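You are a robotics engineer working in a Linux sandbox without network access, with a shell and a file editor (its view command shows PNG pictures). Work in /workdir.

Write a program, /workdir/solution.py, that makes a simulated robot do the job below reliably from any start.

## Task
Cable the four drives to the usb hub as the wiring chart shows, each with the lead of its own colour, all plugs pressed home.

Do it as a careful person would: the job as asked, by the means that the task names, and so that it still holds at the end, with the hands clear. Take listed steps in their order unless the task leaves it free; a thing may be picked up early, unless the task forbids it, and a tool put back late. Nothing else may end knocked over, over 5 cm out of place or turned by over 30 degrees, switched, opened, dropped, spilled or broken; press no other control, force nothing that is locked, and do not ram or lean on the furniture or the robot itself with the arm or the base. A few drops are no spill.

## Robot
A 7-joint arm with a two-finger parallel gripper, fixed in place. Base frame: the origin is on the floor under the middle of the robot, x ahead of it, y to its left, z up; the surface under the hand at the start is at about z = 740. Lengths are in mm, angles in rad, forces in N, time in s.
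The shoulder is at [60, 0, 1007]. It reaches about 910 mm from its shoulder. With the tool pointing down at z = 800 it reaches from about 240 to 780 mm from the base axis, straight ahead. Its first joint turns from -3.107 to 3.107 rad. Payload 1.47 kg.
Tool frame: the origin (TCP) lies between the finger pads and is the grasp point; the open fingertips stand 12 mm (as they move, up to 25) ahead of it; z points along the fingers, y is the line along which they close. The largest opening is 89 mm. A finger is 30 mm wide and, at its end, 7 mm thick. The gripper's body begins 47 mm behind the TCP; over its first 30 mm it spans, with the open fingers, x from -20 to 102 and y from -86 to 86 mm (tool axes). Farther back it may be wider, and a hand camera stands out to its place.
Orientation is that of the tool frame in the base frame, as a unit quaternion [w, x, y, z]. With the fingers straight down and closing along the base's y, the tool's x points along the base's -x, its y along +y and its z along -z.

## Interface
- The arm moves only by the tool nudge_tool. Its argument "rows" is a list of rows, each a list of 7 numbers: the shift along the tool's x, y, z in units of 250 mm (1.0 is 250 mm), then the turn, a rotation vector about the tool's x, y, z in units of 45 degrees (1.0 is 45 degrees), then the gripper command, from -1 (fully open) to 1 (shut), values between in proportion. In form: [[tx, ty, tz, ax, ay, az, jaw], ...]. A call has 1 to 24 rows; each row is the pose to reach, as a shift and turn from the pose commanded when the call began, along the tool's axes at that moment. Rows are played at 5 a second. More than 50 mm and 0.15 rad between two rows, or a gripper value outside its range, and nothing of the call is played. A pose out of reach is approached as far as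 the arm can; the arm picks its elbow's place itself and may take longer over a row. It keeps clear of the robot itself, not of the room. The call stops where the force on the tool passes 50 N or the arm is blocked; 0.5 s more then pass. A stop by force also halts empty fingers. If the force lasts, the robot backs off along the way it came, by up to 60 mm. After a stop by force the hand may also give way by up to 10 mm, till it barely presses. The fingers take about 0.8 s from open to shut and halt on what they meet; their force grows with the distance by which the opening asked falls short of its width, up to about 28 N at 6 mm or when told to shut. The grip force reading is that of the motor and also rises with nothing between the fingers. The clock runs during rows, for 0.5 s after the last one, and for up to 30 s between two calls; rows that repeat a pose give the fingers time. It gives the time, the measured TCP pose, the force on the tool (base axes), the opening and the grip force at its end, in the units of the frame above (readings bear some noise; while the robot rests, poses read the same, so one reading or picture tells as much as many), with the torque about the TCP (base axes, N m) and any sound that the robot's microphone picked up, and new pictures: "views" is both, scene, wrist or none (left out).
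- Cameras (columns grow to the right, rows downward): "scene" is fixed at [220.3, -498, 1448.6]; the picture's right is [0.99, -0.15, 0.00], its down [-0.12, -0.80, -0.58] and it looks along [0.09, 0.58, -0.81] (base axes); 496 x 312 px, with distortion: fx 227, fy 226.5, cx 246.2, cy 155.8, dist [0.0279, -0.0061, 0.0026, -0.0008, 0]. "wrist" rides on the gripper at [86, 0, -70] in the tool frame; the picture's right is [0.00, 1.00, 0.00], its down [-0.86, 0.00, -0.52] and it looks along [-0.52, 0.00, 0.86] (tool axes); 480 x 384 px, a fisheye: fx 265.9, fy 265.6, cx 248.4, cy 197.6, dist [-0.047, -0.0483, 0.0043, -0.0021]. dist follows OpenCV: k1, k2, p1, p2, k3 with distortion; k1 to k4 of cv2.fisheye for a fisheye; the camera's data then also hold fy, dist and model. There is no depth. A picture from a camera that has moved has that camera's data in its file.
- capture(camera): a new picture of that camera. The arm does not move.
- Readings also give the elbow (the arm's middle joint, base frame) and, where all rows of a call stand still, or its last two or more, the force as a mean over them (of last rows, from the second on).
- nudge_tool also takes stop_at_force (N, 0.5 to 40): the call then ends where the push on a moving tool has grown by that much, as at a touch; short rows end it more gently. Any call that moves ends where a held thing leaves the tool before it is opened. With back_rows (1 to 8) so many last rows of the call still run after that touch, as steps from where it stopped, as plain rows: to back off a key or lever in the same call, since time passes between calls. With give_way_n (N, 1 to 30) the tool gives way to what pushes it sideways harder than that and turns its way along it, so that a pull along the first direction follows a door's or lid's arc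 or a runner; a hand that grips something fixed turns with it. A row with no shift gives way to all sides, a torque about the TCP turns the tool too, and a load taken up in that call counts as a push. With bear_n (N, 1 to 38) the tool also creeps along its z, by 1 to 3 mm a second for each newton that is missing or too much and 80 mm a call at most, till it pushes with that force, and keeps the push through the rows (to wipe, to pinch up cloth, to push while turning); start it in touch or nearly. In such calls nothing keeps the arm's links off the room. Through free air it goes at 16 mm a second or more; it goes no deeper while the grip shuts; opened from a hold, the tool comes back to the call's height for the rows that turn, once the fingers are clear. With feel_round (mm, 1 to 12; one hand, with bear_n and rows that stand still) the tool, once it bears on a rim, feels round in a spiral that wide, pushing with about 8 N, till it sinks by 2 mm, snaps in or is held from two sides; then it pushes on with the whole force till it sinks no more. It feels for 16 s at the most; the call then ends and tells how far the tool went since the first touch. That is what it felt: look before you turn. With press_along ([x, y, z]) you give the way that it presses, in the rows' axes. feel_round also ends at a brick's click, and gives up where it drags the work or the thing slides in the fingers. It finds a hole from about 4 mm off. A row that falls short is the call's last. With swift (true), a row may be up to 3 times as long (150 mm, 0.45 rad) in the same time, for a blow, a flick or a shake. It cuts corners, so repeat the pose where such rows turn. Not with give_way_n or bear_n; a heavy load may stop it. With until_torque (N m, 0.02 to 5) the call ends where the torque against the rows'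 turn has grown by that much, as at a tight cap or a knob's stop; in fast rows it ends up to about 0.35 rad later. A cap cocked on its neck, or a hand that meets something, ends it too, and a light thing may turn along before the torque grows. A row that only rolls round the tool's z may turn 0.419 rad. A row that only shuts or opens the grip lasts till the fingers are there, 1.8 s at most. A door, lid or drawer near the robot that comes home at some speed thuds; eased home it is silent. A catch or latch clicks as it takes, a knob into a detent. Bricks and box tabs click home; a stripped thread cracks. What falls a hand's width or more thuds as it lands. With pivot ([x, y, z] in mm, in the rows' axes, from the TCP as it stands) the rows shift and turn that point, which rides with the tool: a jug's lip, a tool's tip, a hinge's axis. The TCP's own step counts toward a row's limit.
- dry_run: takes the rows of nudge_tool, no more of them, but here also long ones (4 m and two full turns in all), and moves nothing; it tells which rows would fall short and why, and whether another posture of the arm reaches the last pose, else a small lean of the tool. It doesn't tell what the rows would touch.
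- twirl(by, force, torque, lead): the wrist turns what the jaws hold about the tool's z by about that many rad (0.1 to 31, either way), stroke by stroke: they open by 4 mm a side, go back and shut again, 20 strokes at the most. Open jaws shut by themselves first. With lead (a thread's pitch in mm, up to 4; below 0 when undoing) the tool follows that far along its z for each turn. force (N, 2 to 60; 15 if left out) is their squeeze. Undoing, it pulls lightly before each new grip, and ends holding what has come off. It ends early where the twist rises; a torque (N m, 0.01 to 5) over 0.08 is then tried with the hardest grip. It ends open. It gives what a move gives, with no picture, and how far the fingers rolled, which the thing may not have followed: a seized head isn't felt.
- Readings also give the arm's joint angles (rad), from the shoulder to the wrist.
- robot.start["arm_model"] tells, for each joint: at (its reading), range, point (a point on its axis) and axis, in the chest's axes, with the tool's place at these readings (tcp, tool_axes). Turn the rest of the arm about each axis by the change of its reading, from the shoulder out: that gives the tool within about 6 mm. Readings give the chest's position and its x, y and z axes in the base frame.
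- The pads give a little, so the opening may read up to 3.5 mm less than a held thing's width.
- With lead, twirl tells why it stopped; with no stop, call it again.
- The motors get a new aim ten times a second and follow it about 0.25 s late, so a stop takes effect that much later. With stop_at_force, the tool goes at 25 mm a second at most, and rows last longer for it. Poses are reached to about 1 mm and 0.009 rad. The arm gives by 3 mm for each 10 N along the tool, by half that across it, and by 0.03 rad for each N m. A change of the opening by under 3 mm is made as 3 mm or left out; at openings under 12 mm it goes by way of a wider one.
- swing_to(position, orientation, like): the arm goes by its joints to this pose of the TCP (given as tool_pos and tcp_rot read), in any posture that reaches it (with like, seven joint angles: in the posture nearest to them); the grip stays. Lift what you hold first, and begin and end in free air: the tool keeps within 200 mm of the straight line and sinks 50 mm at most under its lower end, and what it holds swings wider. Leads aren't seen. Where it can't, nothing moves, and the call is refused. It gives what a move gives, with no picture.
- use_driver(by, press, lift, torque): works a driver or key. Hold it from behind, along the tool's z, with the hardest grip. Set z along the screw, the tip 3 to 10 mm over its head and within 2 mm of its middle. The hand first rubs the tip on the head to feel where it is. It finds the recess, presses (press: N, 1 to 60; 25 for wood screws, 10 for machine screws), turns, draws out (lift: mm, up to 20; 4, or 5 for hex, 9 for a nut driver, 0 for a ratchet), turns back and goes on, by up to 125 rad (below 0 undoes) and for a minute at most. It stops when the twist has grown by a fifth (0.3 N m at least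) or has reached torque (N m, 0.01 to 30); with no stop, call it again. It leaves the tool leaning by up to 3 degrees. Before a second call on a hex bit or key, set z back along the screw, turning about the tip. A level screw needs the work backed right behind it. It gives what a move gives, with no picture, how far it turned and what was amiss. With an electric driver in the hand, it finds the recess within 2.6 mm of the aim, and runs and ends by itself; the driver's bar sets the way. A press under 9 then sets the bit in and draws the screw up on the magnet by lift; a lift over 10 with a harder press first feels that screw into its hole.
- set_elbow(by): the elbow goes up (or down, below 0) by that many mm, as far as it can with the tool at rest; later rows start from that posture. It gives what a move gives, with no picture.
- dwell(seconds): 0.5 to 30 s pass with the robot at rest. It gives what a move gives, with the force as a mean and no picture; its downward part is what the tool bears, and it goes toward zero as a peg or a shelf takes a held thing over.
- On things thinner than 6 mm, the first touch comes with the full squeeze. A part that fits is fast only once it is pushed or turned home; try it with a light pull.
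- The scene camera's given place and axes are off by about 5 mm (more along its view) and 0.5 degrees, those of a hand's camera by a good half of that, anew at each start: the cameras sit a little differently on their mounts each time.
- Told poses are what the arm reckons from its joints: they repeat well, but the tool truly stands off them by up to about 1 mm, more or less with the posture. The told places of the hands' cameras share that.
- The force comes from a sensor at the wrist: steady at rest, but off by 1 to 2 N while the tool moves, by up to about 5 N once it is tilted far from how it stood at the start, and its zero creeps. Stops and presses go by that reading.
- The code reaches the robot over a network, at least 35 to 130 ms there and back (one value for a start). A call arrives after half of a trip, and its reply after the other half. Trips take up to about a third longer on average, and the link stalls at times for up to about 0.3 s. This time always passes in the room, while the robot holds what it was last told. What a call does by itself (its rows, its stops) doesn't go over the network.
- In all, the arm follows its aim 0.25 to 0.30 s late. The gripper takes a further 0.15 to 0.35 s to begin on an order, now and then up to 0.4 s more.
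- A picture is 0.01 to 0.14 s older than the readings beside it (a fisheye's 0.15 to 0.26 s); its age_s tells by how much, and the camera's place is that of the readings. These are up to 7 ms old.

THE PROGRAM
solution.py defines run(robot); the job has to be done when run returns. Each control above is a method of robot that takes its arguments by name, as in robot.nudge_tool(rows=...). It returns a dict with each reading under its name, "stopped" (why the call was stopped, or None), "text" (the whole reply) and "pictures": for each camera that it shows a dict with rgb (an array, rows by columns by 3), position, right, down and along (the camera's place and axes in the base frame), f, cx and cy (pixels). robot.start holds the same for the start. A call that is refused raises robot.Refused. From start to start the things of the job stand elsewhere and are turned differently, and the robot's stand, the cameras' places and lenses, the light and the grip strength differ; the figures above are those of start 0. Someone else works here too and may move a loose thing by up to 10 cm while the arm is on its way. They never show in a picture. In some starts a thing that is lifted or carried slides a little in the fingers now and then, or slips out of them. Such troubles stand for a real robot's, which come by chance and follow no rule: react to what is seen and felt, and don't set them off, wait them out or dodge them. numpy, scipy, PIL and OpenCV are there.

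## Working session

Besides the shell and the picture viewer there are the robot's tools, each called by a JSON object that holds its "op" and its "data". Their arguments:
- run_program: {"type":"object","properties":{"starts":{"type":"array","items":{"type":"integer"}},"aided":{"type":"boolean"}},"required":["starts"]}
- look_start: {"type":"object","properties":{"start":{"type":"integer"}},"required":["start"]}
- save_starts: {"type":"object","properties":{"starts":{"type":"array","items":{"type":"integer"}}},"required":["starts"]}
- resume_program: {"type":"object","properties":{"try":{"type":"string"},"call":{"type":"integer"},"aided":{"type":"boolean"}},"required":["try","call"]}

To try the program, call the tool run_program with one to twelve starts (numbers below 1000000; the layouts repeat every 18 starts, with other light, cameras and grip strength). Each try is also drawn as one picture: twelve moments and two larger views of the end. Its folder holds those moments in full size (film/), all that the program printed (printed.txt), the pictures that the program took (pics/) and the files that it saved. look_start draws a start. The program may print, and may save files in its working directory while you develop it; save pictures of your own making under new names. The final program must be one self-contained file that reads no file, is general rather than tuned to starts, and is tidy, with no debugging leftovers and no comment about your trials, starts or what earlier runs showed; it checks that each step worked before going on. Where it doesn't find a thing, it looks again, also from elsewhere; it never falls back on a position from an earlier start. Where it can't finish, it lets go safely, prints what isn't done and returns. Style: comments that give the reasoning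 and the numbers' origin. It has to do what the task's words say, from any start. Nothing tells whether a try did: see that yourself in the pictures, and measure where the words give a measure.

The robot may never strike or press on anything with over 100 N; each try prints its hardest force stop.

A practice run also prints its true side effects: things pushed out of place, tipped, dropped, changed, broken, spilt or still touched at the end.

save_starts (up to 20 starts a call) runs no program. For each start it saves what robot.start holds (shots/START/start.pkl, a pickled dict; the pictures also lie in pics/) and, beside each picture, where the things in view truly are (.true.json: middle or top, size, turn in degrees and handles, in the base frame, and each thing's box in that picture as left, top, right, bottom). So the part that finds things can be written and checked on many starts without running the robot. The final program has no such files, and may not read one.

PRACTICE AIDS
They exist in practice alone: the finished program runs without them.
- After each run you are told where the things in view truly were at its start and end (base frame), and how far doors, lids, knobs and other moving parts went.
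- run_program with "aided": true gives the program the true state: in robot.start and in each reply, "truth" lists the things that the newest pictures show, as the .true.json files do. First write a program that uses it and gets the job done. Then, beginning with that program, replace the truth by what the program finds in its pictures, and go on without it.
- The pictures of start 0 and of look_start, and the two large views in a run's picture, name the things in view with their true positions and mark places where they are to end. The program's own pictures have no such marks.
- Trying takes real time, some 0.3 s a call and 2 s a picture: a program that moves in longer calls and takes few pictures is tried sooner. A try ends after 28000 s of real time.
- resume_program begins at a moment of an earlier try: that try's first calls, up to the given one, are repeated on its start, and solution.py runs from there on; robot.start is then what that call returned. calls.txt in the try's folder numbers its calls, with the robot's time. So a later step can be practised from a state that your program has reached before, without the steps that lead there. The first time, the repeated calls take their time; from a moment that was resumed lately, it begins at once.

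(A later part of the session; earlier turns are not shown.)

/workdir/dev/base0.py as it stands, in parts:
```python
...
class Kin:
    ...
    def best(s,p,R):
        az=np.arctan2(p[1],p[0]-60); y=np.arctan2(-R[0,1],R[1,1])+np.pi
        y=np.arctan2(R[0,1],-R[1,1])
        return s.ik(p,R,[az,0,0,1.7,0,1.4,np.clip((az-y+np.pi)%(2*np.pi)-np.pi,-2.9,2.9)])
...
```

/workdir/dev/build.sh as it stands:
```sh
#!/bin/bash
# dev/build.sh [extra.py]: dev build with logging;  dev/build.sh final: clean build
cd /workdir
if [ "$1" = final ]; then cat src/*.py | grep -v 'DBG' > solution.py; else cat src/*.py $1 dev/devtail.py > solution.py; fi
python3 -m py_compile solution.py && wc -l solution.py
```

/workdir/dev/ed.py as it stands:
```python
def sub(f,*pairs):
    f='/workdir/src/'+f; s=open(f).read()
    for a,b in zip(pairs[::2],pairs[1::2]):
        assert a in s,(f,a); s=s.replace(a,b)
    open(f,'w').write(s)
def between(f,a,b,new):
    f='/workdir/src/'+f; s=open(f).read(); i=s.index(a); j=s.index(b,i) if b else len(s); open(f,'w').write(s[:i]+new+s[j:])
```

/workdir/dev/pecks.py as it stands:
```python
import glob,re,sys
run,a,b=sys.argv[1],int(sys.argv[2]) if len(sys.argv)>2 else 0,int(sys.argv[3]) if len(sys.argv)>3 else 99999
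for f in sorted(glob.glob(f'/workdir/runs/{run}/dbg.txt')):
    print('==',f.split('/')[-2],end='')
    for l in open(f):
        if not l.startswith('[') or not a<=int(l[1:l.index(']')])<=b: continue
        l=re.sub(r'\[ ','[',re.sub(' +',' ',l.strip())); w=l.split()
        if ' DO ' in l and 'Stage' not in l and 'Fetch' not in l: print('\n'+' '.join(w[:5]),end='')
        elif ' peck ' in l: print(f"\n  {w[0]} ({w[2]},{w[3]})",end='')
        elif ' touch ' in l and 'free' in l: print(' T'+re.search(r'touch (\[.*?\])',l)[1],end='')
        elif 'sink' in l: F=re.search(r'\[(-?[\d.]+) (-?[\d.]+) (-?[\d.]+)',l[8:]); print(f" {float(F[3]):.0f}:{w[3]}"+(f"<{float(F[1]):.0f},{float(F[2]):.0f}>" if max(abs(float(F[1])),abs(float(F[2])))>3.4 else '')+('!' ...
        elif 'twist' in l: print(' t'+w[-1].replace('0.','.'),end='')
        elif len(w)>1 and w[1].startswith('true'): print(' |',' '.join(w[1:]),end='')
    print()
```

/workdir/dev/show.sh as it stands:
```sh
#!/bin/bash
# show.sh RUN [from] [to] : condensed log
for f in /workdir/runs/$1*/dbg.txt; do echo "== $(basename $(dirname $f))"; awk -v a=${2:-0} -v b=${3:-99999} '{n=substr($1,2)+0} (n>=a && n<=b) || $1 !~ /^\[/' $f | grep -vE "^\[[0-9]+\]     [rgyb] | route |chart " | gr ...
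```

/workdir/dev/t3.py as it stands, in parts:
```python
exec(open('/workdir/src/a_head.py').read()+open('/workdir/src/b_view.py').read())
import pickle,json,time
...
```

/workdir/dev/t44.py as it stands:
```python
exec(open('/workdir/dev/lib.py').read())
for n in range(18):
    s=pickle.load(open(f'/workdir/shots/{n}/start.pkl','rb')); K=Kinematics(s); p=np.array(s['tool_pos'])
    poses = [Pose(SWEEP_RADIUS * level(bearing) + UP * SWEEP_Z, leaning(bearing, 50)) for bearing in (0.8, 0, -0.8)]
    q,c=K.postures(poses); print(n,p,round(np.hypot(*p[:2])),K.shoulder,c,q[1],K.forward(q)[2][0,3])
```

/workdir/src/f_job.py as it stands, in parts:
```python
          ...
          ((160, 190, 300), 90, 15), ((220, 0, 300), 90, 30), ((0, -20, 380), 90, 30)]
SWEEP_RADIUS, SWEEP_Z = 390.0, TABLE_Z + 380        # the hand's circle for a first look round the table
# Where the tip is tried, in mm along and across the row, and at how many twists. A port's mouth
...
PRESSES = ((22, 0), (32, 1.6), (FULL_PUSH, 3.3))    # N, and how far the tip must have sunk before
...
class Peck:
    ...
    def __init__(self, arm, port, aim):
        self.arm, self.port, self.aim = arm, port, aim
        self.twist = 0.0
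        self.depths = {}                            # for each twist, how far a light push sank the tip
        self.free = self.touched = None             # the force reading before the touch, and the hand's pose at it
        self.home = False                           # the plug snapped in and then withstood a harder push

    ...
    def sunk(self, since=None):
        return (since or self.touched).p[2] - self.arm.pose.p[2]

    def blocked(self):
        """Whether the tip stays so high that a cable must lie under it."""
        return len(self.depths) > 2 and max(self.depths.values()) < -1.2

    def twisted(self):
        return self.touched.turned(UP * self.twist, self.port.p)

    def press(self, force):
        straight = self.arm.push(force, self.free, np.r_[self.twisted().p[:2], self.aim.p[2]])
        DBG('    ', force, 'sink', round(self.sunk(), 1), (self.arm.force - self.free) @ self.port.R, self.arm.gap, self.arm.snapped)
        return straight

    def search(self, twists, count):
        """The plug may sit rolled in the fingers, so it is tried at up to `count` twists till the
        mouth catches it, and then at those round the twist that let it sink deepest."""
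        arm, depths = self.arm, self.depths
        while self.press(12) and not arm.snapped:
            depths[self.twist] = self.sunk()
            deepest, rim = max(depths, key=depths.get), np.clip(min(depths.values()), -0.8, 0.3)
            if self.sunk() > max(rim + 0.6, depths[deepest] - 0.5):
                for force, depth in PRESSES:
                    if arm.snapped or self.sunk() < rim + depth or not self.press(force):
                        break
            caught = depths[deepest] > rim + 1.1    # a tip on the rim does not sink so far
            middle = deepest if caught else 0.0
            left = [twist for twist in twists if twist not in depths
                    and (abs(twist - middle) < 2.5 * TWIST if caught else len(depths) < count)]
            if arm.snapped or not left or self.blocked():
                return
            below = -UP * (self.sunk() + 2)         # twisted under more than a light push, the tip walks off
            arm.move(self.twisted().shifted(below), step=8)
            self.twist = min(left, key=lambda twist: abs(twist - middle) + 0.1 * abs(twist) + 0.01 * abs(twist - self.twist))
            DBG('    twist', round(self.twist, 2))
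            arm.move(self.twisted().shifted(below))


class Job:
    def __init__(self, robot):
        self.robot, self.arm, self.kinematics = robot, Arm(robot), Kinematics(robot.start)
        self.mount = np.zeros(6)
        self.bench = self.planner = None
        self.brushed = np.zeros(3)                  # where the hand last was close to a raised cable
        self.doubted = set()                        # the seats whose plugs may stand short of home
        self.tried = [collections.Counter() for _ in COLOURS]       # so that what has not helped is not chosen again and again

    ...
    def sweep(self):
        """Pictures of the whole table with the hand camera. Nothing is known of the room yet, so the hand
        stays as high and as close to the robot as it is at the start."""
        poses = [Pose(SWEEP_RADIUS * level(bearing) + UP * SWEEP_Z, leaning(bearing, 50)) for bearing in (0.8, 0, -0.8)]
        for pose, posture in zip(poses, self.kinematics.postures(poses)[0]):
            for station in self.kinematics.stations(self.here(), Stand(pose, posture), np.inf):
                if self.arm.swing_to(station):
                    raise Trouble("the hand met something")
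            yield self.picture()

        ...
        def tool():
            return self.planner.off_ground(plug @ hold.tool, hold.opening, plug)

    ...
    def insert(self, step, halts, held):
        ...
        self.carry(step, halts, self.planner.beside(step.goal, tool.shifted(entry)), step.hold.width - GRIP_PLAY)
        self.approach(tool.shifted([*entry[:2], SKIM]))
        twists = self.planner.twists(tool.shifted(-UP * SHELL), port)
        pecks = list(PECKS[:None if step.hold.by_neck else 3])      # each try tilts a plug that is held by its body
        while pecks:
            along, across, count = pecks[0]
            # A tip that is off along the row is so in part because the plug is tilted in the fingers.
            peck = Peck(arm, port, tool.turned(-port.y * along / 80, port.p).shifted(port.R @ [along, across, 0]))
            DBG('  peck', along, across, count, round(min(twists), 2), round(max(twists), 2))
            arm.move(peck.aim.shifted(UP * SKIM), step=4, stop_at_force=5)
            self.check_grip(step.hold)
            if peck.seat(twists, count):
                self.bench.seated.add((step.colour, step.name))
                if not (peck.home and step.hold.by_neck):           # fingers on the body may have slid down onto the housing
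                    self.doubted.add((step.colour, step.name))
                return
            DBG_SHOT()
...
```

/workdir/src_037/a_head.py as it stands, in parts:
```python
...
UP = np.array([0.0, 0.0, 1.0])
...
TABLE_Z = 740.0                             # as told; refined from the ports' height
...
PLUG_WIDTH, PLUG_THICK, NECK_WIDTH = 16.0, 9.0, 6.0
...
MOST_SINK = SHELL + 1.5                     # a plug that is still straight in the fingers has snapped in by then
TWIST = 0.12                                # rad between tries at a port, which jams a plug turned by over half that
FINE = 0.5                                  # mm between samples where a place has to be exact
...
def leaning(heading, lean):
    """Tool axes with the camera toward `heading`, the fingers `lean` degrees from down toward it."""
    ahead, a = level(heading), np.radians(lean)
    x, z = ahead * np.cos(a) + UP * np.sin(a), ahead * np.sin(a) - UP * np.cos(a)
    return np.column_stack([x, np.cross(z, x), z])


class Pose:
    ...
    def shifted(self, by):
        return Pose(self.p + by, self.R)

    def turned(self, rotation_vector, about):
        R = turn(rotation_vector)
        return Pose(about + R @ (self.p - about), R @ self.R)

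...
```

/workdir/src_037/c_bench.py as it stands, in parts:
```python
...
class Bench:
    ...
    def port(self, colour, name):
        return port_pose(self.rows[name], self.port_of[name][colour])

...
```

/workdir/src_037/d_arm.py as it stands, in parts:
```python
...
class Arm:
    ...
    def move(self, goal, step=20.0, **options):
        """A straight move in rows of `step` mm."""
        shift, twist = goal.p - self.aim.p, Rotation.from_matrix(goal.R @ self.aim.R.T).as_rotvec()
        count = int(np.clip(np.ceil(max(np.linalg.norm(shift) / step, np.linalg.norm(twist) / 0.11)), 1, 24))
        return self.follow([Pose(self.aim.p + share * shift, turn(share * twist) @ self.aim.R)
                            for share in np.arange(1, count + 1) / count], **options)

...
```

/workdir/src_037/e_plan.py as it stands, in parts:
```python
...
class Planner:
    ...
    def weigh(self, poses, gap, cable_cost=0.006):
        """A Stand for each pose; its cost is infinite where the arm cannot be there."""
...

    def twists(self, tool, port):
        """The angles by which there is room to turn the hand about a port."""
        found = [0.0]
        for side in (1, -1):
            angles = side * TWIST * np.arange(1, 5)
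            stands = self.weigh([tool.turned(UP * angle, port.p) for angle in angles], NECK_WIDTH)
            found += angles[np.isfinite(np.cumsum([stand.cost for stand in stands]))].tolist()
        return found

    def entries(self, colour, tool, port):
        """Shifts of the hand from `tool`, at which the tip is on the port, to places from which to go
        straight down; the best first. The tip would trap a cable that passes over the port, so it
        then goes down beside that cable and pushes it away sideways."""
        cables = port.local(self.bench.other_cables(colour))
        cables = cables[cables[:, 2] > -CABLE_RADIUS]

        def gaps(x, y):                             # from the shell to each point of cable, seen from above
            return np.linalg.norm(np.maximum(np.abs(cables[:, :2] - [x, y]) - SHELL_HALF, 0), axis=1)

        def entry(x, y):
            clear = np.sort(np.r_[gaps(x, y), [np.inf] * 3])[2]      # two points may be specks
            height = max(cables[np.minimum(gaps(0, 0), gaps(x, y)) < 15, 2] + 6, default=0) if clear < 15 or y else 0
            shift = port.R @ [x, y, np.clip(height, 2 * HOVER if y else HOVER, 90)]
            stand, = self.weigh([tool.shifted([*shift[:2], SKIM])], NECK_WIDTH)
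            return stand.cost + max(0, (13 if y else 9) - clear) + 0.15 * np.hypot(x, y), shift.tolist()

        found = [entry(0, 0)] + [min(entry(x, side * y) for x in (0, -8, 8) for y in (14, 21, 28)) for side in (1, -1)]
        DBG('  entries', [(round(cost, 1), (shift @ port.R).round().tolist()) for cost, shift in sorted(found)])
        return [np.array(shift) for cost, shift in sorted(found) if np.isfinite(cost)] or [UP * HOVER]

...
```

```bash
cd /workdir && export OMP_NUM_THREADS=1 && python3 - <<'E'
exec(open('dev/ed.py').read())
sub('f_job.py','390.0, TABLE_Z + 380 ','480.0, TABLE_Z + 360 ','leaning(bearing, 50)','leaning(bearing, 40)','stays as high and as close','stays about as high and as close')
E
sed -i 's/bearing, 50/bearing, 40/' dev/t44.py; python3 dev/t44.py | head -1; for r in 036_start210 036_start213; do dev/sum.sh $r | grep -E "did not go in|tipped"; done; dev/show.sh 036_start212 864 1066 | grep -vE "twist|elbow" | cut -c1-100 | awk '{printf "%s; ", $0} END {print ""}' | sed -E 's/\[[0-9]+\] //g; s/ 6.0 False//g; s/sink //g'
```

```text
0 [ 391.6  -10.7 1095.3] 392 [  60.     0.  1007.1] [0.5 1.  0.5] [ 0.  -0.7 -0.   2.6  0.   0.6  0. ] [ -24.2  -93.  1277. ]
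[898] gb N52/4a0  -1 p5 | [1078] green plug did not go in
[350] yh N68/8a2  1 p2 | [442] plug has tipped over in fingers
== 036_start212; HEIGHTS bb0/1 rb0/0 yb0/1 bh0/2 gh-57/90 rh0/1 yh0/0 [[358.0, -5.0]]; DO green hub N58/4a0 direct 6.2 way -1; close 0.92 err[-2.1 3.1 0.6] tdip0 dip-0 roll0; close 0.92 err[-2.5 2.5 0.6] tdip0 dip-0 roll0; close 0.93 err[-1.9 2.5 0.6] tdip0 dip-0 roll0; touched [-0.3 0.1 -1.2]; close 0.93 err[-1.4 2.2 0.1] tdip0 dip-0 roll0; gripped 6.0 true[1.4 -2.3 0.9] tilt90 yaw-1; entries [(3.8, [0.0, 0.0, 45.0]), (4.0, [8.0, 14.0, 45.0]), (4.2, [8.0, -14.0, 45.0])]; peck 0 0 9 -0.48 0.24; touch [0.3 0.1 1.6] free [-0.2 -0.9 1.5]; 12 0.6 [1.6 -1.1 13.9] 5.6 False; 12 0.6 [-0.6 -1.1 13.2] 5.6 False; 12 1.2 [-2.2 -3.3 12.3] 5.6 False; 22 1.3 [-2.5 -5.1 22.1] 5.6 False; 12 1.2 [-1.6 -3.5 14.4] 5.6 False; 22 1.4 [-3.1 -5.5 24.5] 5.6 False; 12 3.7 [-0.6 -1.6 13.9] 5.6 False; 22 3.9 [-1.2 -3.6 23.4] 5.6 False; 32 4.2 [-1.1 -6.1 33.8] 5.6 False; 42.0 4.3 [-2.1 -7.6 41.2] 5.6 False; peck 2.2 0 7 -0.48 0.24; touch [-0.2 1.3 -0.6] free [-0.4 -0.3 0.2]; 12 0.5 [-1.6 -3.5 12.2] 5.6 False; 12 0.9 [-0.3 -3.4 16.3] 5.6 False; 22 1.0 [-1.6 -6.7 26. ] 5.6 False; 12 1.1 [-1. -2.9 15.7] 5.6 False; 22 1.2 [-2.3 -4.4 25.8] 5.6 False; 12 1.1 [-2.9 -3.2 15.7] 5.6 False; 22 1.3 [-2.6 -4. 25.6] 5.6 False; 12 1.2 [-0.5 -2.8 15.9] 5.6 False; 22 1.6 [-1. -5.3 25.4] 5.6 False; 12 1.1 [1.1 -1.2 12.6] 5.6 False; 22 1.6 [-0. -1. 21.3] 5.6 False; 12 1.6 [-1.1 -0.8 15.2] 5.6 False; 22 2.1 [-1.5 1.2 22.8] 5.6 False; 32 2.8 [-6.1 3. 33.4]; peck -2.2 0 7 -0.48 0.24; touch [0.8 0.4 -2.4] free [-0.1 0. 0.1]; 12 0.5 [1.2 -2. 12.4] 5.6 False; 12 0.6 [-0.7 -2.9 15.3] 5.6 False; 12 0.9 [-0.6 -1. 11.9] 5.6 False; 12 0.9 [-0.9 -1.8 14.5] 5.6 False; 12 1.3 [-2.5 -2. 14. ] 5.6 False; 22 1.2 [-3.6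 -3.8 22.9]; 12 1.0 [-0.3 -0.6 13.8] 5.6 False; 22 1.7 [-2.7 1.1 24.4] 5.6 False; 12 1.6 [-0.4 -0.3 13.9] 5.6 False; 22 2.2 [-2.8 0.3 24.3] 5.6 False; 32 2.9 [-4.3 1.8 30.5] 5.6 False; peck 0 -2 5 -0.48 0.24; touch [-0.2 0. -1.7] free [-0.1 0. 0. ]; 12 3.9 [-0.2 -2.1 11.5] 5.6 False; 22 4.4 [-2.1 -1.9 21.4] 5.6 False; 32 5.3 [-6.6 -1.3 33.9]; 42.0 6.3 [-10.8 0.2 41.8] 6.5 False; 12 5.9 [-2.3 -2. 14.8] 5.6 False; 22 6.1 [-3.6 -2.9 21.8] 5.6 False; 32 7.1 [-7.1 -2.7 32. ]; 42.0 7.8 [-10. -3.3 40.9]; 12 7.7 [-2.1 -2.1 14.1] 5.6 False; 22 8.0 [-4. -3.2 21.1] 5.6 False; 32 9.2 [-7.9 -4. 32.1]; 42.0 18.4 [-2.7 -0.9 22.2] 5.6 False; TROUBLE the plug has tipped over in the fingers ; 
```

```bash
cd /workdir && f(){ dev/show.sh $1 $2 $3 | grep -vE "elbow" | cut -c1-100 | awk '{printf "%s; ", $0} END {print ""}' | sed -E 's/\[[0-9]+\] //g; s/ [56].[0-9] False//g; s/sink //g; s/twist /T/g; s/; (12|22|32|42.0) ([-0-9.]+) \[[^]]*\]/ \1:\2/g'; }; f 036_start212 880 1066; f 036_start210 898 1080; f 036_start213 350 443; python3 dev/pecks.py '03[0-6]*' | tail -15
```

```text
== 036_start212; close 0.93 err[-1.4 2.2 0.1] tdip0 dip-0 roll0; gripped 6.0 true[1.4 -2.3 0.9] tilt90 yaw-1; entries [(3.8, [0.0, 0.0, 45.0]), (4.0, [8.0, 14.0, 45.0]), (4.2, [8.0, -14.0, 45.0])]; peck 0 0 9 -0.48 0.24; touch [0.3 0.1 1.6] free [-0.2 -0.9 1.5] 12:0.6; T0.12 12:0.6; T-0.12 12:1.2 22:1.3; T-0.24 12:1.2 22:1.4; T0.24 12:3.7 22:3.9 32:4.2 42.0:4.3; peck 2.2 0 7 -0.48 0.24; touch [-0.2 1.3 -0.6] free [-0.4 -0.3 0.2] 12:0.5; T0.12 12:0.9 22:1.0; T-0.12 12:1.1 22:1.2; T-0.24 12:1.1 22:1.3; T0.24 12:1.2 22:1.6; T-0.36 12:1.1 22:1.6; T-0.48 12:1.6 22:2.1 32:2.8; peck -2.2 0 7 -0.48 0.24; touch [0.8 0.4 -2.4] free [-0.1 0. 0.1] 12:0.5; T0.12 12:0.6; T-0.12 12:0.9; T-0.24 12:0.9; T0.24 12:1.3 22:1.2; T-0.36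 12:1.0 22:1.7; T-0.48 12:1.6 22:2.2 32:2.9; peck 0 -2 5 -0.48 0.24; touch [-0.2 0. -1.7] free [-0.1 0. 0. ] 12:3.9 22:4.4 32:5.3 42.0:6.3; T0.12 12:5.9 22:6.1 32:7.1 42.0:7.8; T0.24 12:7.7 22:8.0 32:9.2 42.0:18.4; TROUBLE the plug has tipped over in the fingers ; 
== 036_start210; HEIGHTS bb0/0 rb0/1 yb0/3 bh0/3 gh0/0 rh0/0 yh0/1 []; DO green bank N52/4a0 direct -14.5 way -1; close 0.92 err[-1. 1. 0.3] tdip2 dip2 roll5; close 0.89 err[0.3 0.5 1.4] tdip0 dip2 roll5; close 0.88 err[-1.8 0.8 0.3] tdip2 dip2 roll5; touched [-0.5 0.2 -1.4]; close 0.88 err[-0.8 0.6 -0.3] tdip2 dip2 roll5; gripped 6.1 true[0.1 0.2 0.2] tilt88 yaw-2; entries [(2.3, [0.0, 14.0, 73.0]), (4.3, [-0.0, -28.0, 73.0]), (9.1, [0.0, 0.0, 73.0])]; peck 0 0 9 -0.48 0.48; touch [-0. 0.4 -0.9] free [-0. 0.7 0.1] 12:0.2; T0.12 12:1.6 22:2.4 32:2.7; T0.24 12:2.2 22:2.4 32:2.6; T0.36 12:1.6; T0.48 12:1.1; peck 2.2 0 7 -0.48 0.48; touch [0.2 -0.6 -1. ] free [-0. 0.2 -0.1] 12:0.3; T0.12 12:0.4; T-0.12 12:0.4; T-0.24 12:0.4; T0.24 12:0.4; T0.36 12:0.1; T-0.36 12:0.7; peck -2.2 0 7 -0.48 0.48; touch [0.2 0.5 -1.8] free [-0.3 0.5 -0.3] 12:-0.1; T0.12 12:0.0; T-0.12 12:0.1; T-0.24 12:0.2; T0.24 12:0.1; T0.36 12:0.4; T-0.36 12:0.4; peck 0 -2 5 -0.48 0.48; touch [0.4 0.4 -1.9] free [-0. 0.8 -0.3] 12:0.3; T0.12 12:0.4; T-0.12 12:0.5; T-0.24 12:0.7; T0.24 12:0.7; peck 0 2 5 -0.48 0.48; touch [-0.4 0.1 -2.6] free [-0.1 0.5 -0.4] 12:0.3; T0.12 12:0.5; T-0.12 12:0.7; T-0.24 12:0.6; T0.24 12:0.6; TROUBLE the green plug did not go in ; 
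== 036_start213; HEIGHTS bb0/1 yb0/1 bh0/0 gh-57/90 rh-57/90 yh-40/18 [[197.0, 396.0]]; DO yellow hub N68/8a2 direct -15.8 way 1; close 0.89 err[-1.2 -1.1 -1.8] tdip72 dip72 roll-2; close 0.93 err[-1.8 -0.7 -3.7] tdip72 dip72 roll-2; close 0.97 err[-1.6 -0.6 -3. ] tdip72 dip72 roll-2; close 0.94 err[-1.1 -0.5 -0.5] tdip72 dip77 roll0; close 0.95 err[-1.6 -0.9 -2.5] tdip72 dip77 roll0; gripped 6.1 true[1.6 0.5 2.5] tilt18 yaw-2; entries [(0.0, [0.0, 0.0, 20.0]), (2.1, [-0.0, -14.0, 40.0]), (2.1, [0.0, 14.0, 40.0])]; peck 0 0 9 -0.48 0.48; touch [-0.9 0. 1. ] free [0.2 0.1 0.3] 12:-0.8; T0.12 12:-0.7; T-0.12 12:-0.8; T-0.24 12:-0.5; T0.24 12:-0.4; T0.36 12:-0.3; T-0.36 12:0.3 22:1.3 32:6.2 42.0:6.6; T-0.48 12:6.8 22:7.2 32:9.3 42.0:11.3; peck 2.2 0 7 -0.48 0.48; touch [0.2 0.3 -10.6] free [0.1 -0.1 -0.4]; TROUBLE the plug has tipped over in the fingers ; 
[647] DO red bank N58/4a0
  [677] (0,0) T[-0.1 -0.2 -1.9] 11:0.1 t.12 11:2.1<-1,-4> 15:7.2!
[760] DO green hub N45/4a0
  [791] (0,0) T[-0.1 0.4 -1.6] 16:0.4<1,-4> t.12 14:0.3<0,-4> t-.12 13:1.9 23:4.1 21:8.5<4,-3>!
[845] DO green Presshub N22/15a0
[957] DO green bank N30/18a0
  [979] (0,0) T[0.5 0.2 -2.6] 12:3.4 10:8.1!
[1017] DO red Pressbank N60/24a2
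[1057] DO red Presshub N45/21a2
[1097] DO yellow Pressbank N45/21a2
[1137] DO yellow Presshub N58/4a2
[1179] DO green Pressbank N45/21a0
[1221] DO green Presshub N30/18a0
[1265] DO blue Pressbank N45/21a0
[1309] DO blue Presshub N45/21a2
```

```bash
cd /workdir && cat > dev/t45.py <<'E'
import glob,re
tot=0
for f in sorted(glob.glob('/workdir/runs/03[0-6]*/dbg.txt')):
    txt=open(f).read()
    for part in re.split(r'\n(?=\[\d+\] DO )',txt)[1:]:
        P=re.split(r'\n\[\d+\]   peck ',part)[1:]
        if not P: continue
        tot+=1
        if len(P)<2: continue
        res='FAIL' if 'TROUBLE the' in P[-1] else 'ok'
        s=[]
        for p in P:
            o=' '.join(p.split()[:2]); tw=0; best=(-9,0); top=None
            for l in p.split('\n'):
                m=re.search(r'twist (\S+)',l)
                if m: tw=float(m[1])
                m=re.search(r'\s(\d+)(?:\.0)? sink (\S+) \[(.*?)\]',l)
                if m:
                    if m[1]=='12': best=max(best,(float(m[2]),tw))
                    else:
                        e=(float(m[2]),int(m[1]),[round(float(x)) for x in m[3].split()[:2]]); top=max(top or e,e)
            s.append(f"({o}) {best[0]}@{best[1]}"+(f" {top[1]}N:{top[0]}{top[2]}" if top else '')+('B' if 'BLOCKED' in p else ''))
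        print(f[14:26].replace('_start','_').strip('/d'),' '.join(part.split()[2:5]),res,' | '.join(s[:3]),len(P))
print(tot)
E
python3 dev/t45.py
```

```text
030_22 green bank N30/18a0 FAIL (0 0) -1.7@0.36 | (2.2 0) -1.0@-0.24 32N:0.5[-2, -4] | (-2.2 0) -0.1@0.24 5
030_22 green bank N22/15a0 FAIL (0 0) -0.6@0.36 42N:1.9[-2, 2] | (2.2 0) -0.1@0.36 | (-2.2 0) 1.9@-0.48 42N:2.3[-1, -3] 5
031_19 blue hub N58/4a0 FAIL (0 0) 1.1@0.48 32N:1.8[2, -3] | (2.2 0) 0.8@0.36 | (-2.2 0) 1.1@-0.36 42N:4.8[-10, 3] 5
031_23 blue bank N45/4a0 ok (0 0) 0.8@0.36 | (2.2 0) 2.8@-0.36 22N:9.1[3, -4] 2
031_24 green hub N52/4a0 FAIL (0 0) 1.7@-0.24 22N:2.4[5, -8] | (2.2 0) 8.3@0.48 42N:9.0[1, -4] | (-2.2 0) 0.0@0 5
031_26 blue bank N45/4a0 FAIL (0 0) 1.2@0.48 42N:5.0[6, 10] | (2.2 0) -9@0 2
031_30 blue bank N45/4a0 FAIL (0 0) 0.5@0 | (2.2 0) -9@0 2
031_34 yellow hub N38/20a3 ok (0 0) 1.3@-0.48 22N:1.6[0, -3] | (2.2 0) 0.9@-0.48 22N:1.0[0, -4] | (-2.2 0) 0.1@0.12 4
031_40 green hub N45/4a0 ok (0 0) 1.6@0.48 22N:1.8[4, -3] | (2.2 0) 3.0@-0.36 32N:9.2[5, -4] 2
031_43 yellow bank N45/4a0 FAIL (0 0) 2.6@0 | (2.2 0) -9@0 2
031_43 red hub N45/4a0 FAIL (0 0) 4.0@0 | (2.2 0) -9@0 2
032_109 red bank N58/4a0 ok (0 0) 0.1@-0.48 22N:0.1[-1, 0] | (2.2 0) 0.2@0.36 | (-2.2 0) 1.0@-0.12 22N:1.3[3, 0] 5
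032_110 blue bank N45/4a0 ok (0 0) 0.5@-0.24 22N:0.8[2, -6] | (2.2 0) 1.7@-0.36 32N:8.6[5, -5] 2
032_112 red bank N0/4a0 FAIL (0 0) 11.8@0.48 42N:27.1[-4, -3] | (2.2 0) 17.8@0 | (-2.2 0) 15.5@0 5
032_114 red bank N68/8a3 ok (0 0) 1.4@-0.48 22N:1.2[-2, -4] | (2.2 0) 4.1@-0.36 32N:12.8[0, 2] 2
032_114 green hub N68/8a0 FAIL (0 0) 4.4@0.36 22N:4.7[-3, -8] | (2.2 0) 0.6@0.24 | (-2.2 0) 0.6@0.36 5
032_114 green hub N45/21a0 ok (0 0) 1.3@-0.48 22N:1.4[0, -4] | (2.2 0) 3.7@0.24 22N:9.1[0, -2] 2
032_116 blue bank N45/4a0 FAIL (0 0) 2.4@-0.48 32N:2.9[2, -2] | (2.2 0) 0.2@0 | (-2.2 0) 1.3@-0.36 22N:1.7[4, -1] 5
032_118 red hub N58/4a0 FAIL (0 0) 0.8@0.48 22N:1.1[3, -1] | (2.2 0) 1.2@0.24 22N:1.3[0, 0] | (-2.2 0) 1.1@0.36 22N:1.5[0, -2] 5
032_120 green bank N58/4a0 ok (0 0) 2.0@-0.12 32N:2.6[-3, -5] | (2.2 0) 0.4@0.24 | (-2.2 0) 1.8@0 32N:8.9[-4, -4] 3
032_121 yellow hub N52/4a0 ok (0 0) 2.0@-0.24 32N:2.4[5, -8] | (2.2 0) 3.8@-0.36 22N:7.8[4, -4] 2
032_121 red hub N52/4a0 FAIL (0 0) 15.2@-0.24 42N:14.9[-2, -1] | (2.2 0) -9@0 2
032_121 red hub N48/8a0 FAIL (0 0) 1.6@-0.48 22N:1.8[0, -4] | (2.2 0) 2.4@0.48 32N:3.1[2, 3] | (-2.2 0) 5.1@-0.48 32N:15.5[2, -1] 5
032_124 blue bank N45/4a0 ok (0 0) 0.2@0.48 | (2.2 0) 4.8@-0.36 22N:8.1[2, -2] 2
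032_125 red bank N58/4a0 FAIL (0 0) 2.1@0.24 32N:2.9[0, -4] | (2.2 0) 0.7@0.36 | (-2.2 0) 0.3@0.48 5
032_125 red bank B40/4a0 FAIL (0 0) 13.0@0.24 42N:14.5[-3, -3] | (2.2 0) 9.0@0.12 42N:9.8[-11, -3] | (-2.2 0) 13.7@0.12 32N:14.7[-5, 1] 3
032_125 red bank N60/24a2 FAIL (0 0) 14.4@-0.48 32N:8.3[-10, 3] | (2.2 0) 14.5@0 | (-2.2 0) 15.3@0 5
035_203 green bank B50/7a3 ok (0 0) 1.6@-0.12 32N:2.1[0, -5] | (2.2 0) 1.8@0 32N:8.9[-1, -5] 2
035_204 yellow hub N68/8a1 ok (0 0) 1.6@-0.48 32N:3.0[1, -5] | (2.2 0) 2.8@-0.36 22N:8.2[1, 0] 2
035_205 blue hub N52/4a0 ok (0 0) 1.1@-0.36 22N:1.4[0, -2] | (2.2 0) 2.5@-0.36 32N:9.0[5, -4] 2
036_210 green bank N52/4a0 FAIL (0 0) 2.2@0.24 32N:2.7[0, -4] | (2.2 0) 0.7@-0.36 | (-2.2 0) 0.4@0.36 5
036_212 blue bank N15/12a0 ok (0 0) 1.3@-0.48 32N:2.5[-1, -4] | (2.2 0) 0.4@-0.36 22N:0.4[-4, -5] | (-2.2 0) 2.3@-0.12 32N:8.4[-2, 2] 3
036_212 green hub N58/4a0 FAIL (0 0) 3.7@0.24 42N:4.3[-2, -8] | (2.2 0) 1.6@-0.48 32N:2.8[-6, 3] | (-2.2 0) 1.6@-0.48 32N:2.9[-4, 2] 4
036_212 green hub N45/4a0 ok (0 0) 1.6@-0.48 32N:3.0[0, -4] | (2.2 0) 2.6@0 22N:8.4[1, 0] 2
036_213 yellow hub N68/8a2 FAIL (0 0) 6.8@-0.48 42N:11.3[-12, 6] | (2.2 0) -9@0 2
036_213 green hub N45/4a0 ok (0 0) 0.5@0.48 22N:0.7[3, -1] | (2.2 0) 2.7@-0.36 32N:9.5[0, 0] 2
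434
```

```bash
cd /workdir && for p in "036_start210 green bank" "032_start116 blue bank" "032_start125 red bank" "032_start120 green bank" "035_start203 green bank" "032_start121 yellow hub" "032_start118 red hub" "031_start19 blue hub"; do set -- $p; python3 dev/pecks.py $1 | awk -v k="DO $2 $3" '/ DO /{on=index($0,k)} on' | cut -c1-330 | grep -v -E "\((0,-?2|-2.2,0)\).*[^!]$"; done
```

```text
[898] DO green bank N52/4a0
  [929] (0,0) T[-0. 0.4 -0.9] 14:0.2 t.12 11:1.6 22:2.4 31:2.7<0,-4> t.24 11:2.2 22:2.4<-1,-5> 32:2.6<-2,-6> t.36 12:1.6 t.48 12:1.1
  [961] (2.2,0) T[0.2 -0.6 -1. ] 12:0.3<-1,-4> t.12 11:0.4 t-.12 11:0.4 t-.24 11:0.4 t.24 11:0.4 t.36 11:0.1 t-.36 14:0.7
[1194] DO green bank N68/8a3
  [1219] (0,0) T[-0.4 0.2 -1.3] 11:0.3 t.12 12:1.0 15:8.8!
[137] DO blue bank N45/4a0
  [163] (0,0) T[0.3 0.3 -0.8] 12:0.7 t.12 11:1.1 21:1.9<-0,4> t-.12 11:1.5 23:2.0 32:2.3 t-.24 13:1.8 23:2.1 31:2.7 t-.36 12:2.2 22:2.5 32:2.9 t-.48 13:2.4 21:2.6 31:2.7<3,-4>
  [211] (2.2,0) T[0.2 0.5 -2.3] 11:0.2 t.12 12:0.1 t-.12 12:0.0 t-.24 12:0.1 t.24 12:0.1 t.36 13:0.0 t-.36 11:0.1
[376] DO blue bank N45/21a0
  [398] (0,0) T[-0.1 0.5 -1.3] 11:1.6 20:8.3!
[478] DO red bank N58/4a0
  [506] (0,0) T[0.4 0.2 -1.9] 11:0.1 t.12 11:1.7 21:2.0 32:2.9<-0,-4> t.24 13:2.1 21:2.2<-4,-4> 32:2.4<-4,-8> t.36 12:1.4 t.48 11:0.9<-1,-4>
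  [537] (2.2,0) T[-0.2 0. -2. ] 12:0.3 t.12 12:0.2 t-.12 11:0.4<-2,-4> t-.24 12:0.5 t.24 11:0.7 t.36 11:0.7 t.48 12:0.6<0,-4>
[742] DO red bank B50/4a0
[850] DO red bank N45/4b0
[960] DO red bank B40/4a0
  [990] (0,0) T[-0.2 0.1 -1.4] 12:0.4 t.12 13:1.8 22:2.1<-1,-4> 33:7.8 40:14.5 t.24 12:13.0 23:13.0 32:13.1<-4,-5> 44:13.2<-6,-4> t.36 11:11.9 t.48 11:11.4
  [1031] (2.2,0) T[0. 0. -9.5] 12:4.0 22:4.3 32:5.0 43:9.8<-11,-3> t.12 5:9.0<-5,1>
[1168] DO red bank N60/24a2
  [1200] (0,0) T[-0.5 -0.3 -0.3] 11:0.0 t.12 13:0.7 21:0.8 t-.12 11:0.9 21:1.5 t-.24 12:1.5 21:1.9 31:3.6 41:5.2<-9,2> t-.36 13:5.6 21:6.4<-4,1> 30:8.3<-10,3> t-.48 0:14.4
  [1245] (2.2,0) T[-0.5 0.6 -10.2] 4:14.5
[1334] DO red bank N68/8a2
[1391] DO red bank N38/20a0
  [1418] (0,0) T[-0. 0.1 0. ] 11:0.1 t.12 11:0.2 t.24 11:0.5 t.36 12:0.5 t.48 11:3.1 22:3.4 22:10.7!
[637] DO green bank N58/4a0
  [661] (0,0) T[0.2 0.1 -1. ] 11:0.3 t.12 11:1.9 22:2.4 32:2.5 t.24 13:1.6 22:1.8 t-.12 11:2.0 22:2.0<-2,-5> 32:2.6<-3,-5> t-.24 13:1.9 22:2.0 31:2.2 t-.36 12:1.1
  [702] (2.2,0) T[-0. 0.3 -1.5] 12:0.2 t.12 11:0.0 t-.12 11:0.0 t-.24 11:-0.1 t.24 13:0.4 t.36 12:0.2 t-.36 12:0.3
  [731] (-2.2,0) T[-0.2 0.4 -2.4] 11:1.8 22:2.1 26:8.9<-4,-4>!
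[797] DO green bank B50/7a3
  [823] (0,0) T[0.2 -0.6 -1.2] 11:0.7 t.12 13:0.7 t-.12 11:1.6 22:2.0<1,-4> 33:2.1<0,-5> t-.24 13:0.9 t-.36 12:0.4
  [850] (2.2,0) T[-1.5 0.1 -1.6] 12:1.8 23:4.3<-1,-5> 22:8.9<-1,-5>!
[66] DO yellow hub N52/4a0
  [103] (0,0) T[-0.5 0. -1.9] 11:0.3 t.12 13:1.1 20:1.2 t-.12 14:1.3 24:2.1 31:2.3 t-.24 14:2.0 24:2.2<4,-5> 34:2.4<5,-8> t-.36 15:1.1<5,-3>
  [131] (2.2,0) T[-0.3 0.2 -2.3] 17:0.2<1,-4> t.12 14:-0.1 t-.12 11:1.2 22:1.4<4,-7> t-.24 14:2.0<2,-5> 25:2.4<4,-9> t-.36 12:3.8<3,-4> 13:7.8<4,-4>!
[419] DO red hub N58/4a0
  [457] (0,0) T[-0.2 -0.3 -0.4] 12:0.1 t.12 14:0.2 t-.12 14:0.2 t-.24 14:0.3<-0,-4> t.24 14:0.5 t.36 13:0.5 t-.36 15:0.8<1,-4> 22:0.8<2,-5> t-.48 14:0.7 23:0.8<0,-4> t.48 14:0.8 22:1.1
  [493] (2.2,0) T[-0.1 -0.3 -1.4] 13:0.2 t.12 13:0.4 t-.12 13:0.6 t-.24 12:0.8 22:0.9 t.24 12:1.2 21:1.3 t.36 13:1.0 21:1.1 t-.36 13:1.1 21:1.3
[647] DO red hub N45/21a0
  [678] (0,0) T[0.6 -0.3 -0.4] 15:1.1 20:2.0 35:3.7 44:3.9<0,-4> t.12 14:2.9 24:2.9 33:3.0<2,-4> t.24 16:1.9 t-.12 11:3.7 23:3.9 17:10.0!
[65] DO blue hub N58/4a0
  [95] (0,0) T[-0.1 -0.2 -0.1] 12:-0.1 t.12 13:0.3 t-.12 11:0.3 t-.24 11:0.2 t.24 12:0.9 22:1.1 t.36 12:1.1 23:1.4 t.48 12:1.1 22:1.5<2,-4> 31:1.8
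  [133] (2.2,0) T[-0. 0.7 -1.7] 12:0.5 t.12 11:0.6 t-.12 12:0.3 t-.24 12:0.5 t.24 11:0.7 t.36 11:0.8<-1,-4> t-.36 11:0.8
  [224] (0,2)
[434] DO blue hub N45/21a0
  [471] (0,0) T[-0.3 0.3 -0.6] 11:1.3 21:2.6 22:10.2!
```

```bash
cd /workdir && export OMP_NUM_THREADS=1 && python3 - <<'E'
exec(open('dev/ed.py').read())
between('f_job.py','    def search(self, twists, count):','class Job:','''    def search(self, twists, count):
        """The plug may sit rolled in the fingers, so it is tried at up to `count` twists till the
        mouth catches it, and then at those round the twist that let it sink deepest."""
        arm, depths = self.arm, self.depths
        rim, since_caught = 0.3, set()              # a light push sinks a tip on the rim by that at most
        while self.press(12) and not arm.snapped:
            depths[self.twist] = self.sunk()
            deepest, rim = max(depths, key=depths.get), np.clip(self.sunk(), -0.8, rim)
            if self.sunk() > max(rim + 0.6, depths[deepest] - 0.5):
                for force, depth in PRESSES:
                    if arm.snapped or self.sunk() < rim + depth or not self.press(force):
                        break
            untried = [twist for twist in twists if twist % 2 == 0 and twist not in depths]
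            middle, left = 0, untried if len(depths) < count else []
            if depths[deepest] > rim + 1.1:         # caught; what was tried before may have failed only for being off
                since_caught.add(self.twist)
                middle, left = deepest, [twist for twist in twists if twist not in since_caught
                                         and abs(twist - deepest) <= (4 if twist in untried else 2)]
            if arm.snapped or not left or self.blocked():
                return
            below = -UP * (self.sunk() + 2)         # twisted under more than a light push, the tip walks off
            arm.move(self.twisted().shifted(below), step=8)
            self.twist = min(left, key=lambda twist: (abs(twist - middle) + 1.5 * (twist % 2), abs(twist), abs(twist - self.twist)))
            DBG('    twist', round(self.twist * TWIST, 2))
            arm.move(self.twisted().shifted(below))


''')
sub('f_job.py','        self.twist = 0.0\n','        self.twist = 0                              # counted in steps of TWIST\n',
 'self.touched.turned(UP * self.twist, self.port.p)','self.touched.turned(UP * TWIST * self.twist, self.port.p)',
 'round(min(twists), 2), round(max(twists), 2))','round(min(twists) * TWIST, 2), round(max(twists) * TWIST, 2))')
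sub('a_head.py','TWIST = 0.12                                # rad between tries at a port, which jams a plug turned by over half that',
 'TWIST = 0.06                                # rad; a port jams a plug that is turned by more')
between('e_plan.py','    def twists(self, tool, port):','    def entries','''    def twists(self, tool, port):
        """The angles, in steps of TWIST, by which there is room to turn the hand about a port."""
        found = [0]
        for side in (1, -1):
            steps = side * np.arange(1, 13)
            stands = self.weigh([tool.turned(UP * TWIST * step, port.p) for step in steps], NECK_WIDTH)
            found += steps[np.isfinite(np.cumsum([stand.cost for stand in stands]))].tolist()
        return found

''')
E
grep -n "TWIST" src/*.py | cut -c1-160; python3 dev/pecks.py '03[0-6]*' | grep -E "\(0,0\)" | python3 -c "
import sys,re,collections
C=collections.Counter()
for l in sys.stdin:
    T=re.findall(r' t(-?\.\d+)',l)
    C[(T[-1] if T else '0') if l.strip().endswith('!') else 'none']+=1
print(sorted(C.items(),key=lambda k:-k[1]))"
```

```text
src/a_head.py:68:TWIST = 0.06                                # rad; a port jams a plug that is turned by more
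src/e_plan.py:252:        """The angles, in steps of TWIST, by which there is room to turn the hand about a port."""
src/e_plan.py:256:            stands = self.weigh([tool.turned(UP * TWIST * step, port.p) for step in steps], NECK_WIDTH)
src/f_job.py:20:        self.twist = 0                              # counted in steps of TWIST
src/f_job.py:65:        return self.touched.turned(UP * TWIST * self.twist, self.port.p)
src/f_job.py:95:            DBG('    twist', round(self.twist * TWIST, 2))
src/f_job.py:417:            DBG('  peck', along, across, count, round(min(twists) * TWIST, 2), round(max(twists) * TWIST, 2))
[('0', 286), ('.12', 50), ('none', 37), ('-.12', 25), ('.24', 11), ('.36', 10), ('-.36', 8), ('-.24', 4), ('.48', 3)]
```

```bash
cd /workdir && cat > dev/x5.py <<'E'

# test of the search by hand
_find = Job.find_bench
Job.find_bench = lambda self, aside, by_hand: _find(self, aside, not by_hand)
E
dev/build.sh dev/x5.py; cp -r src src_038
```

```text
2163 solution.py
```

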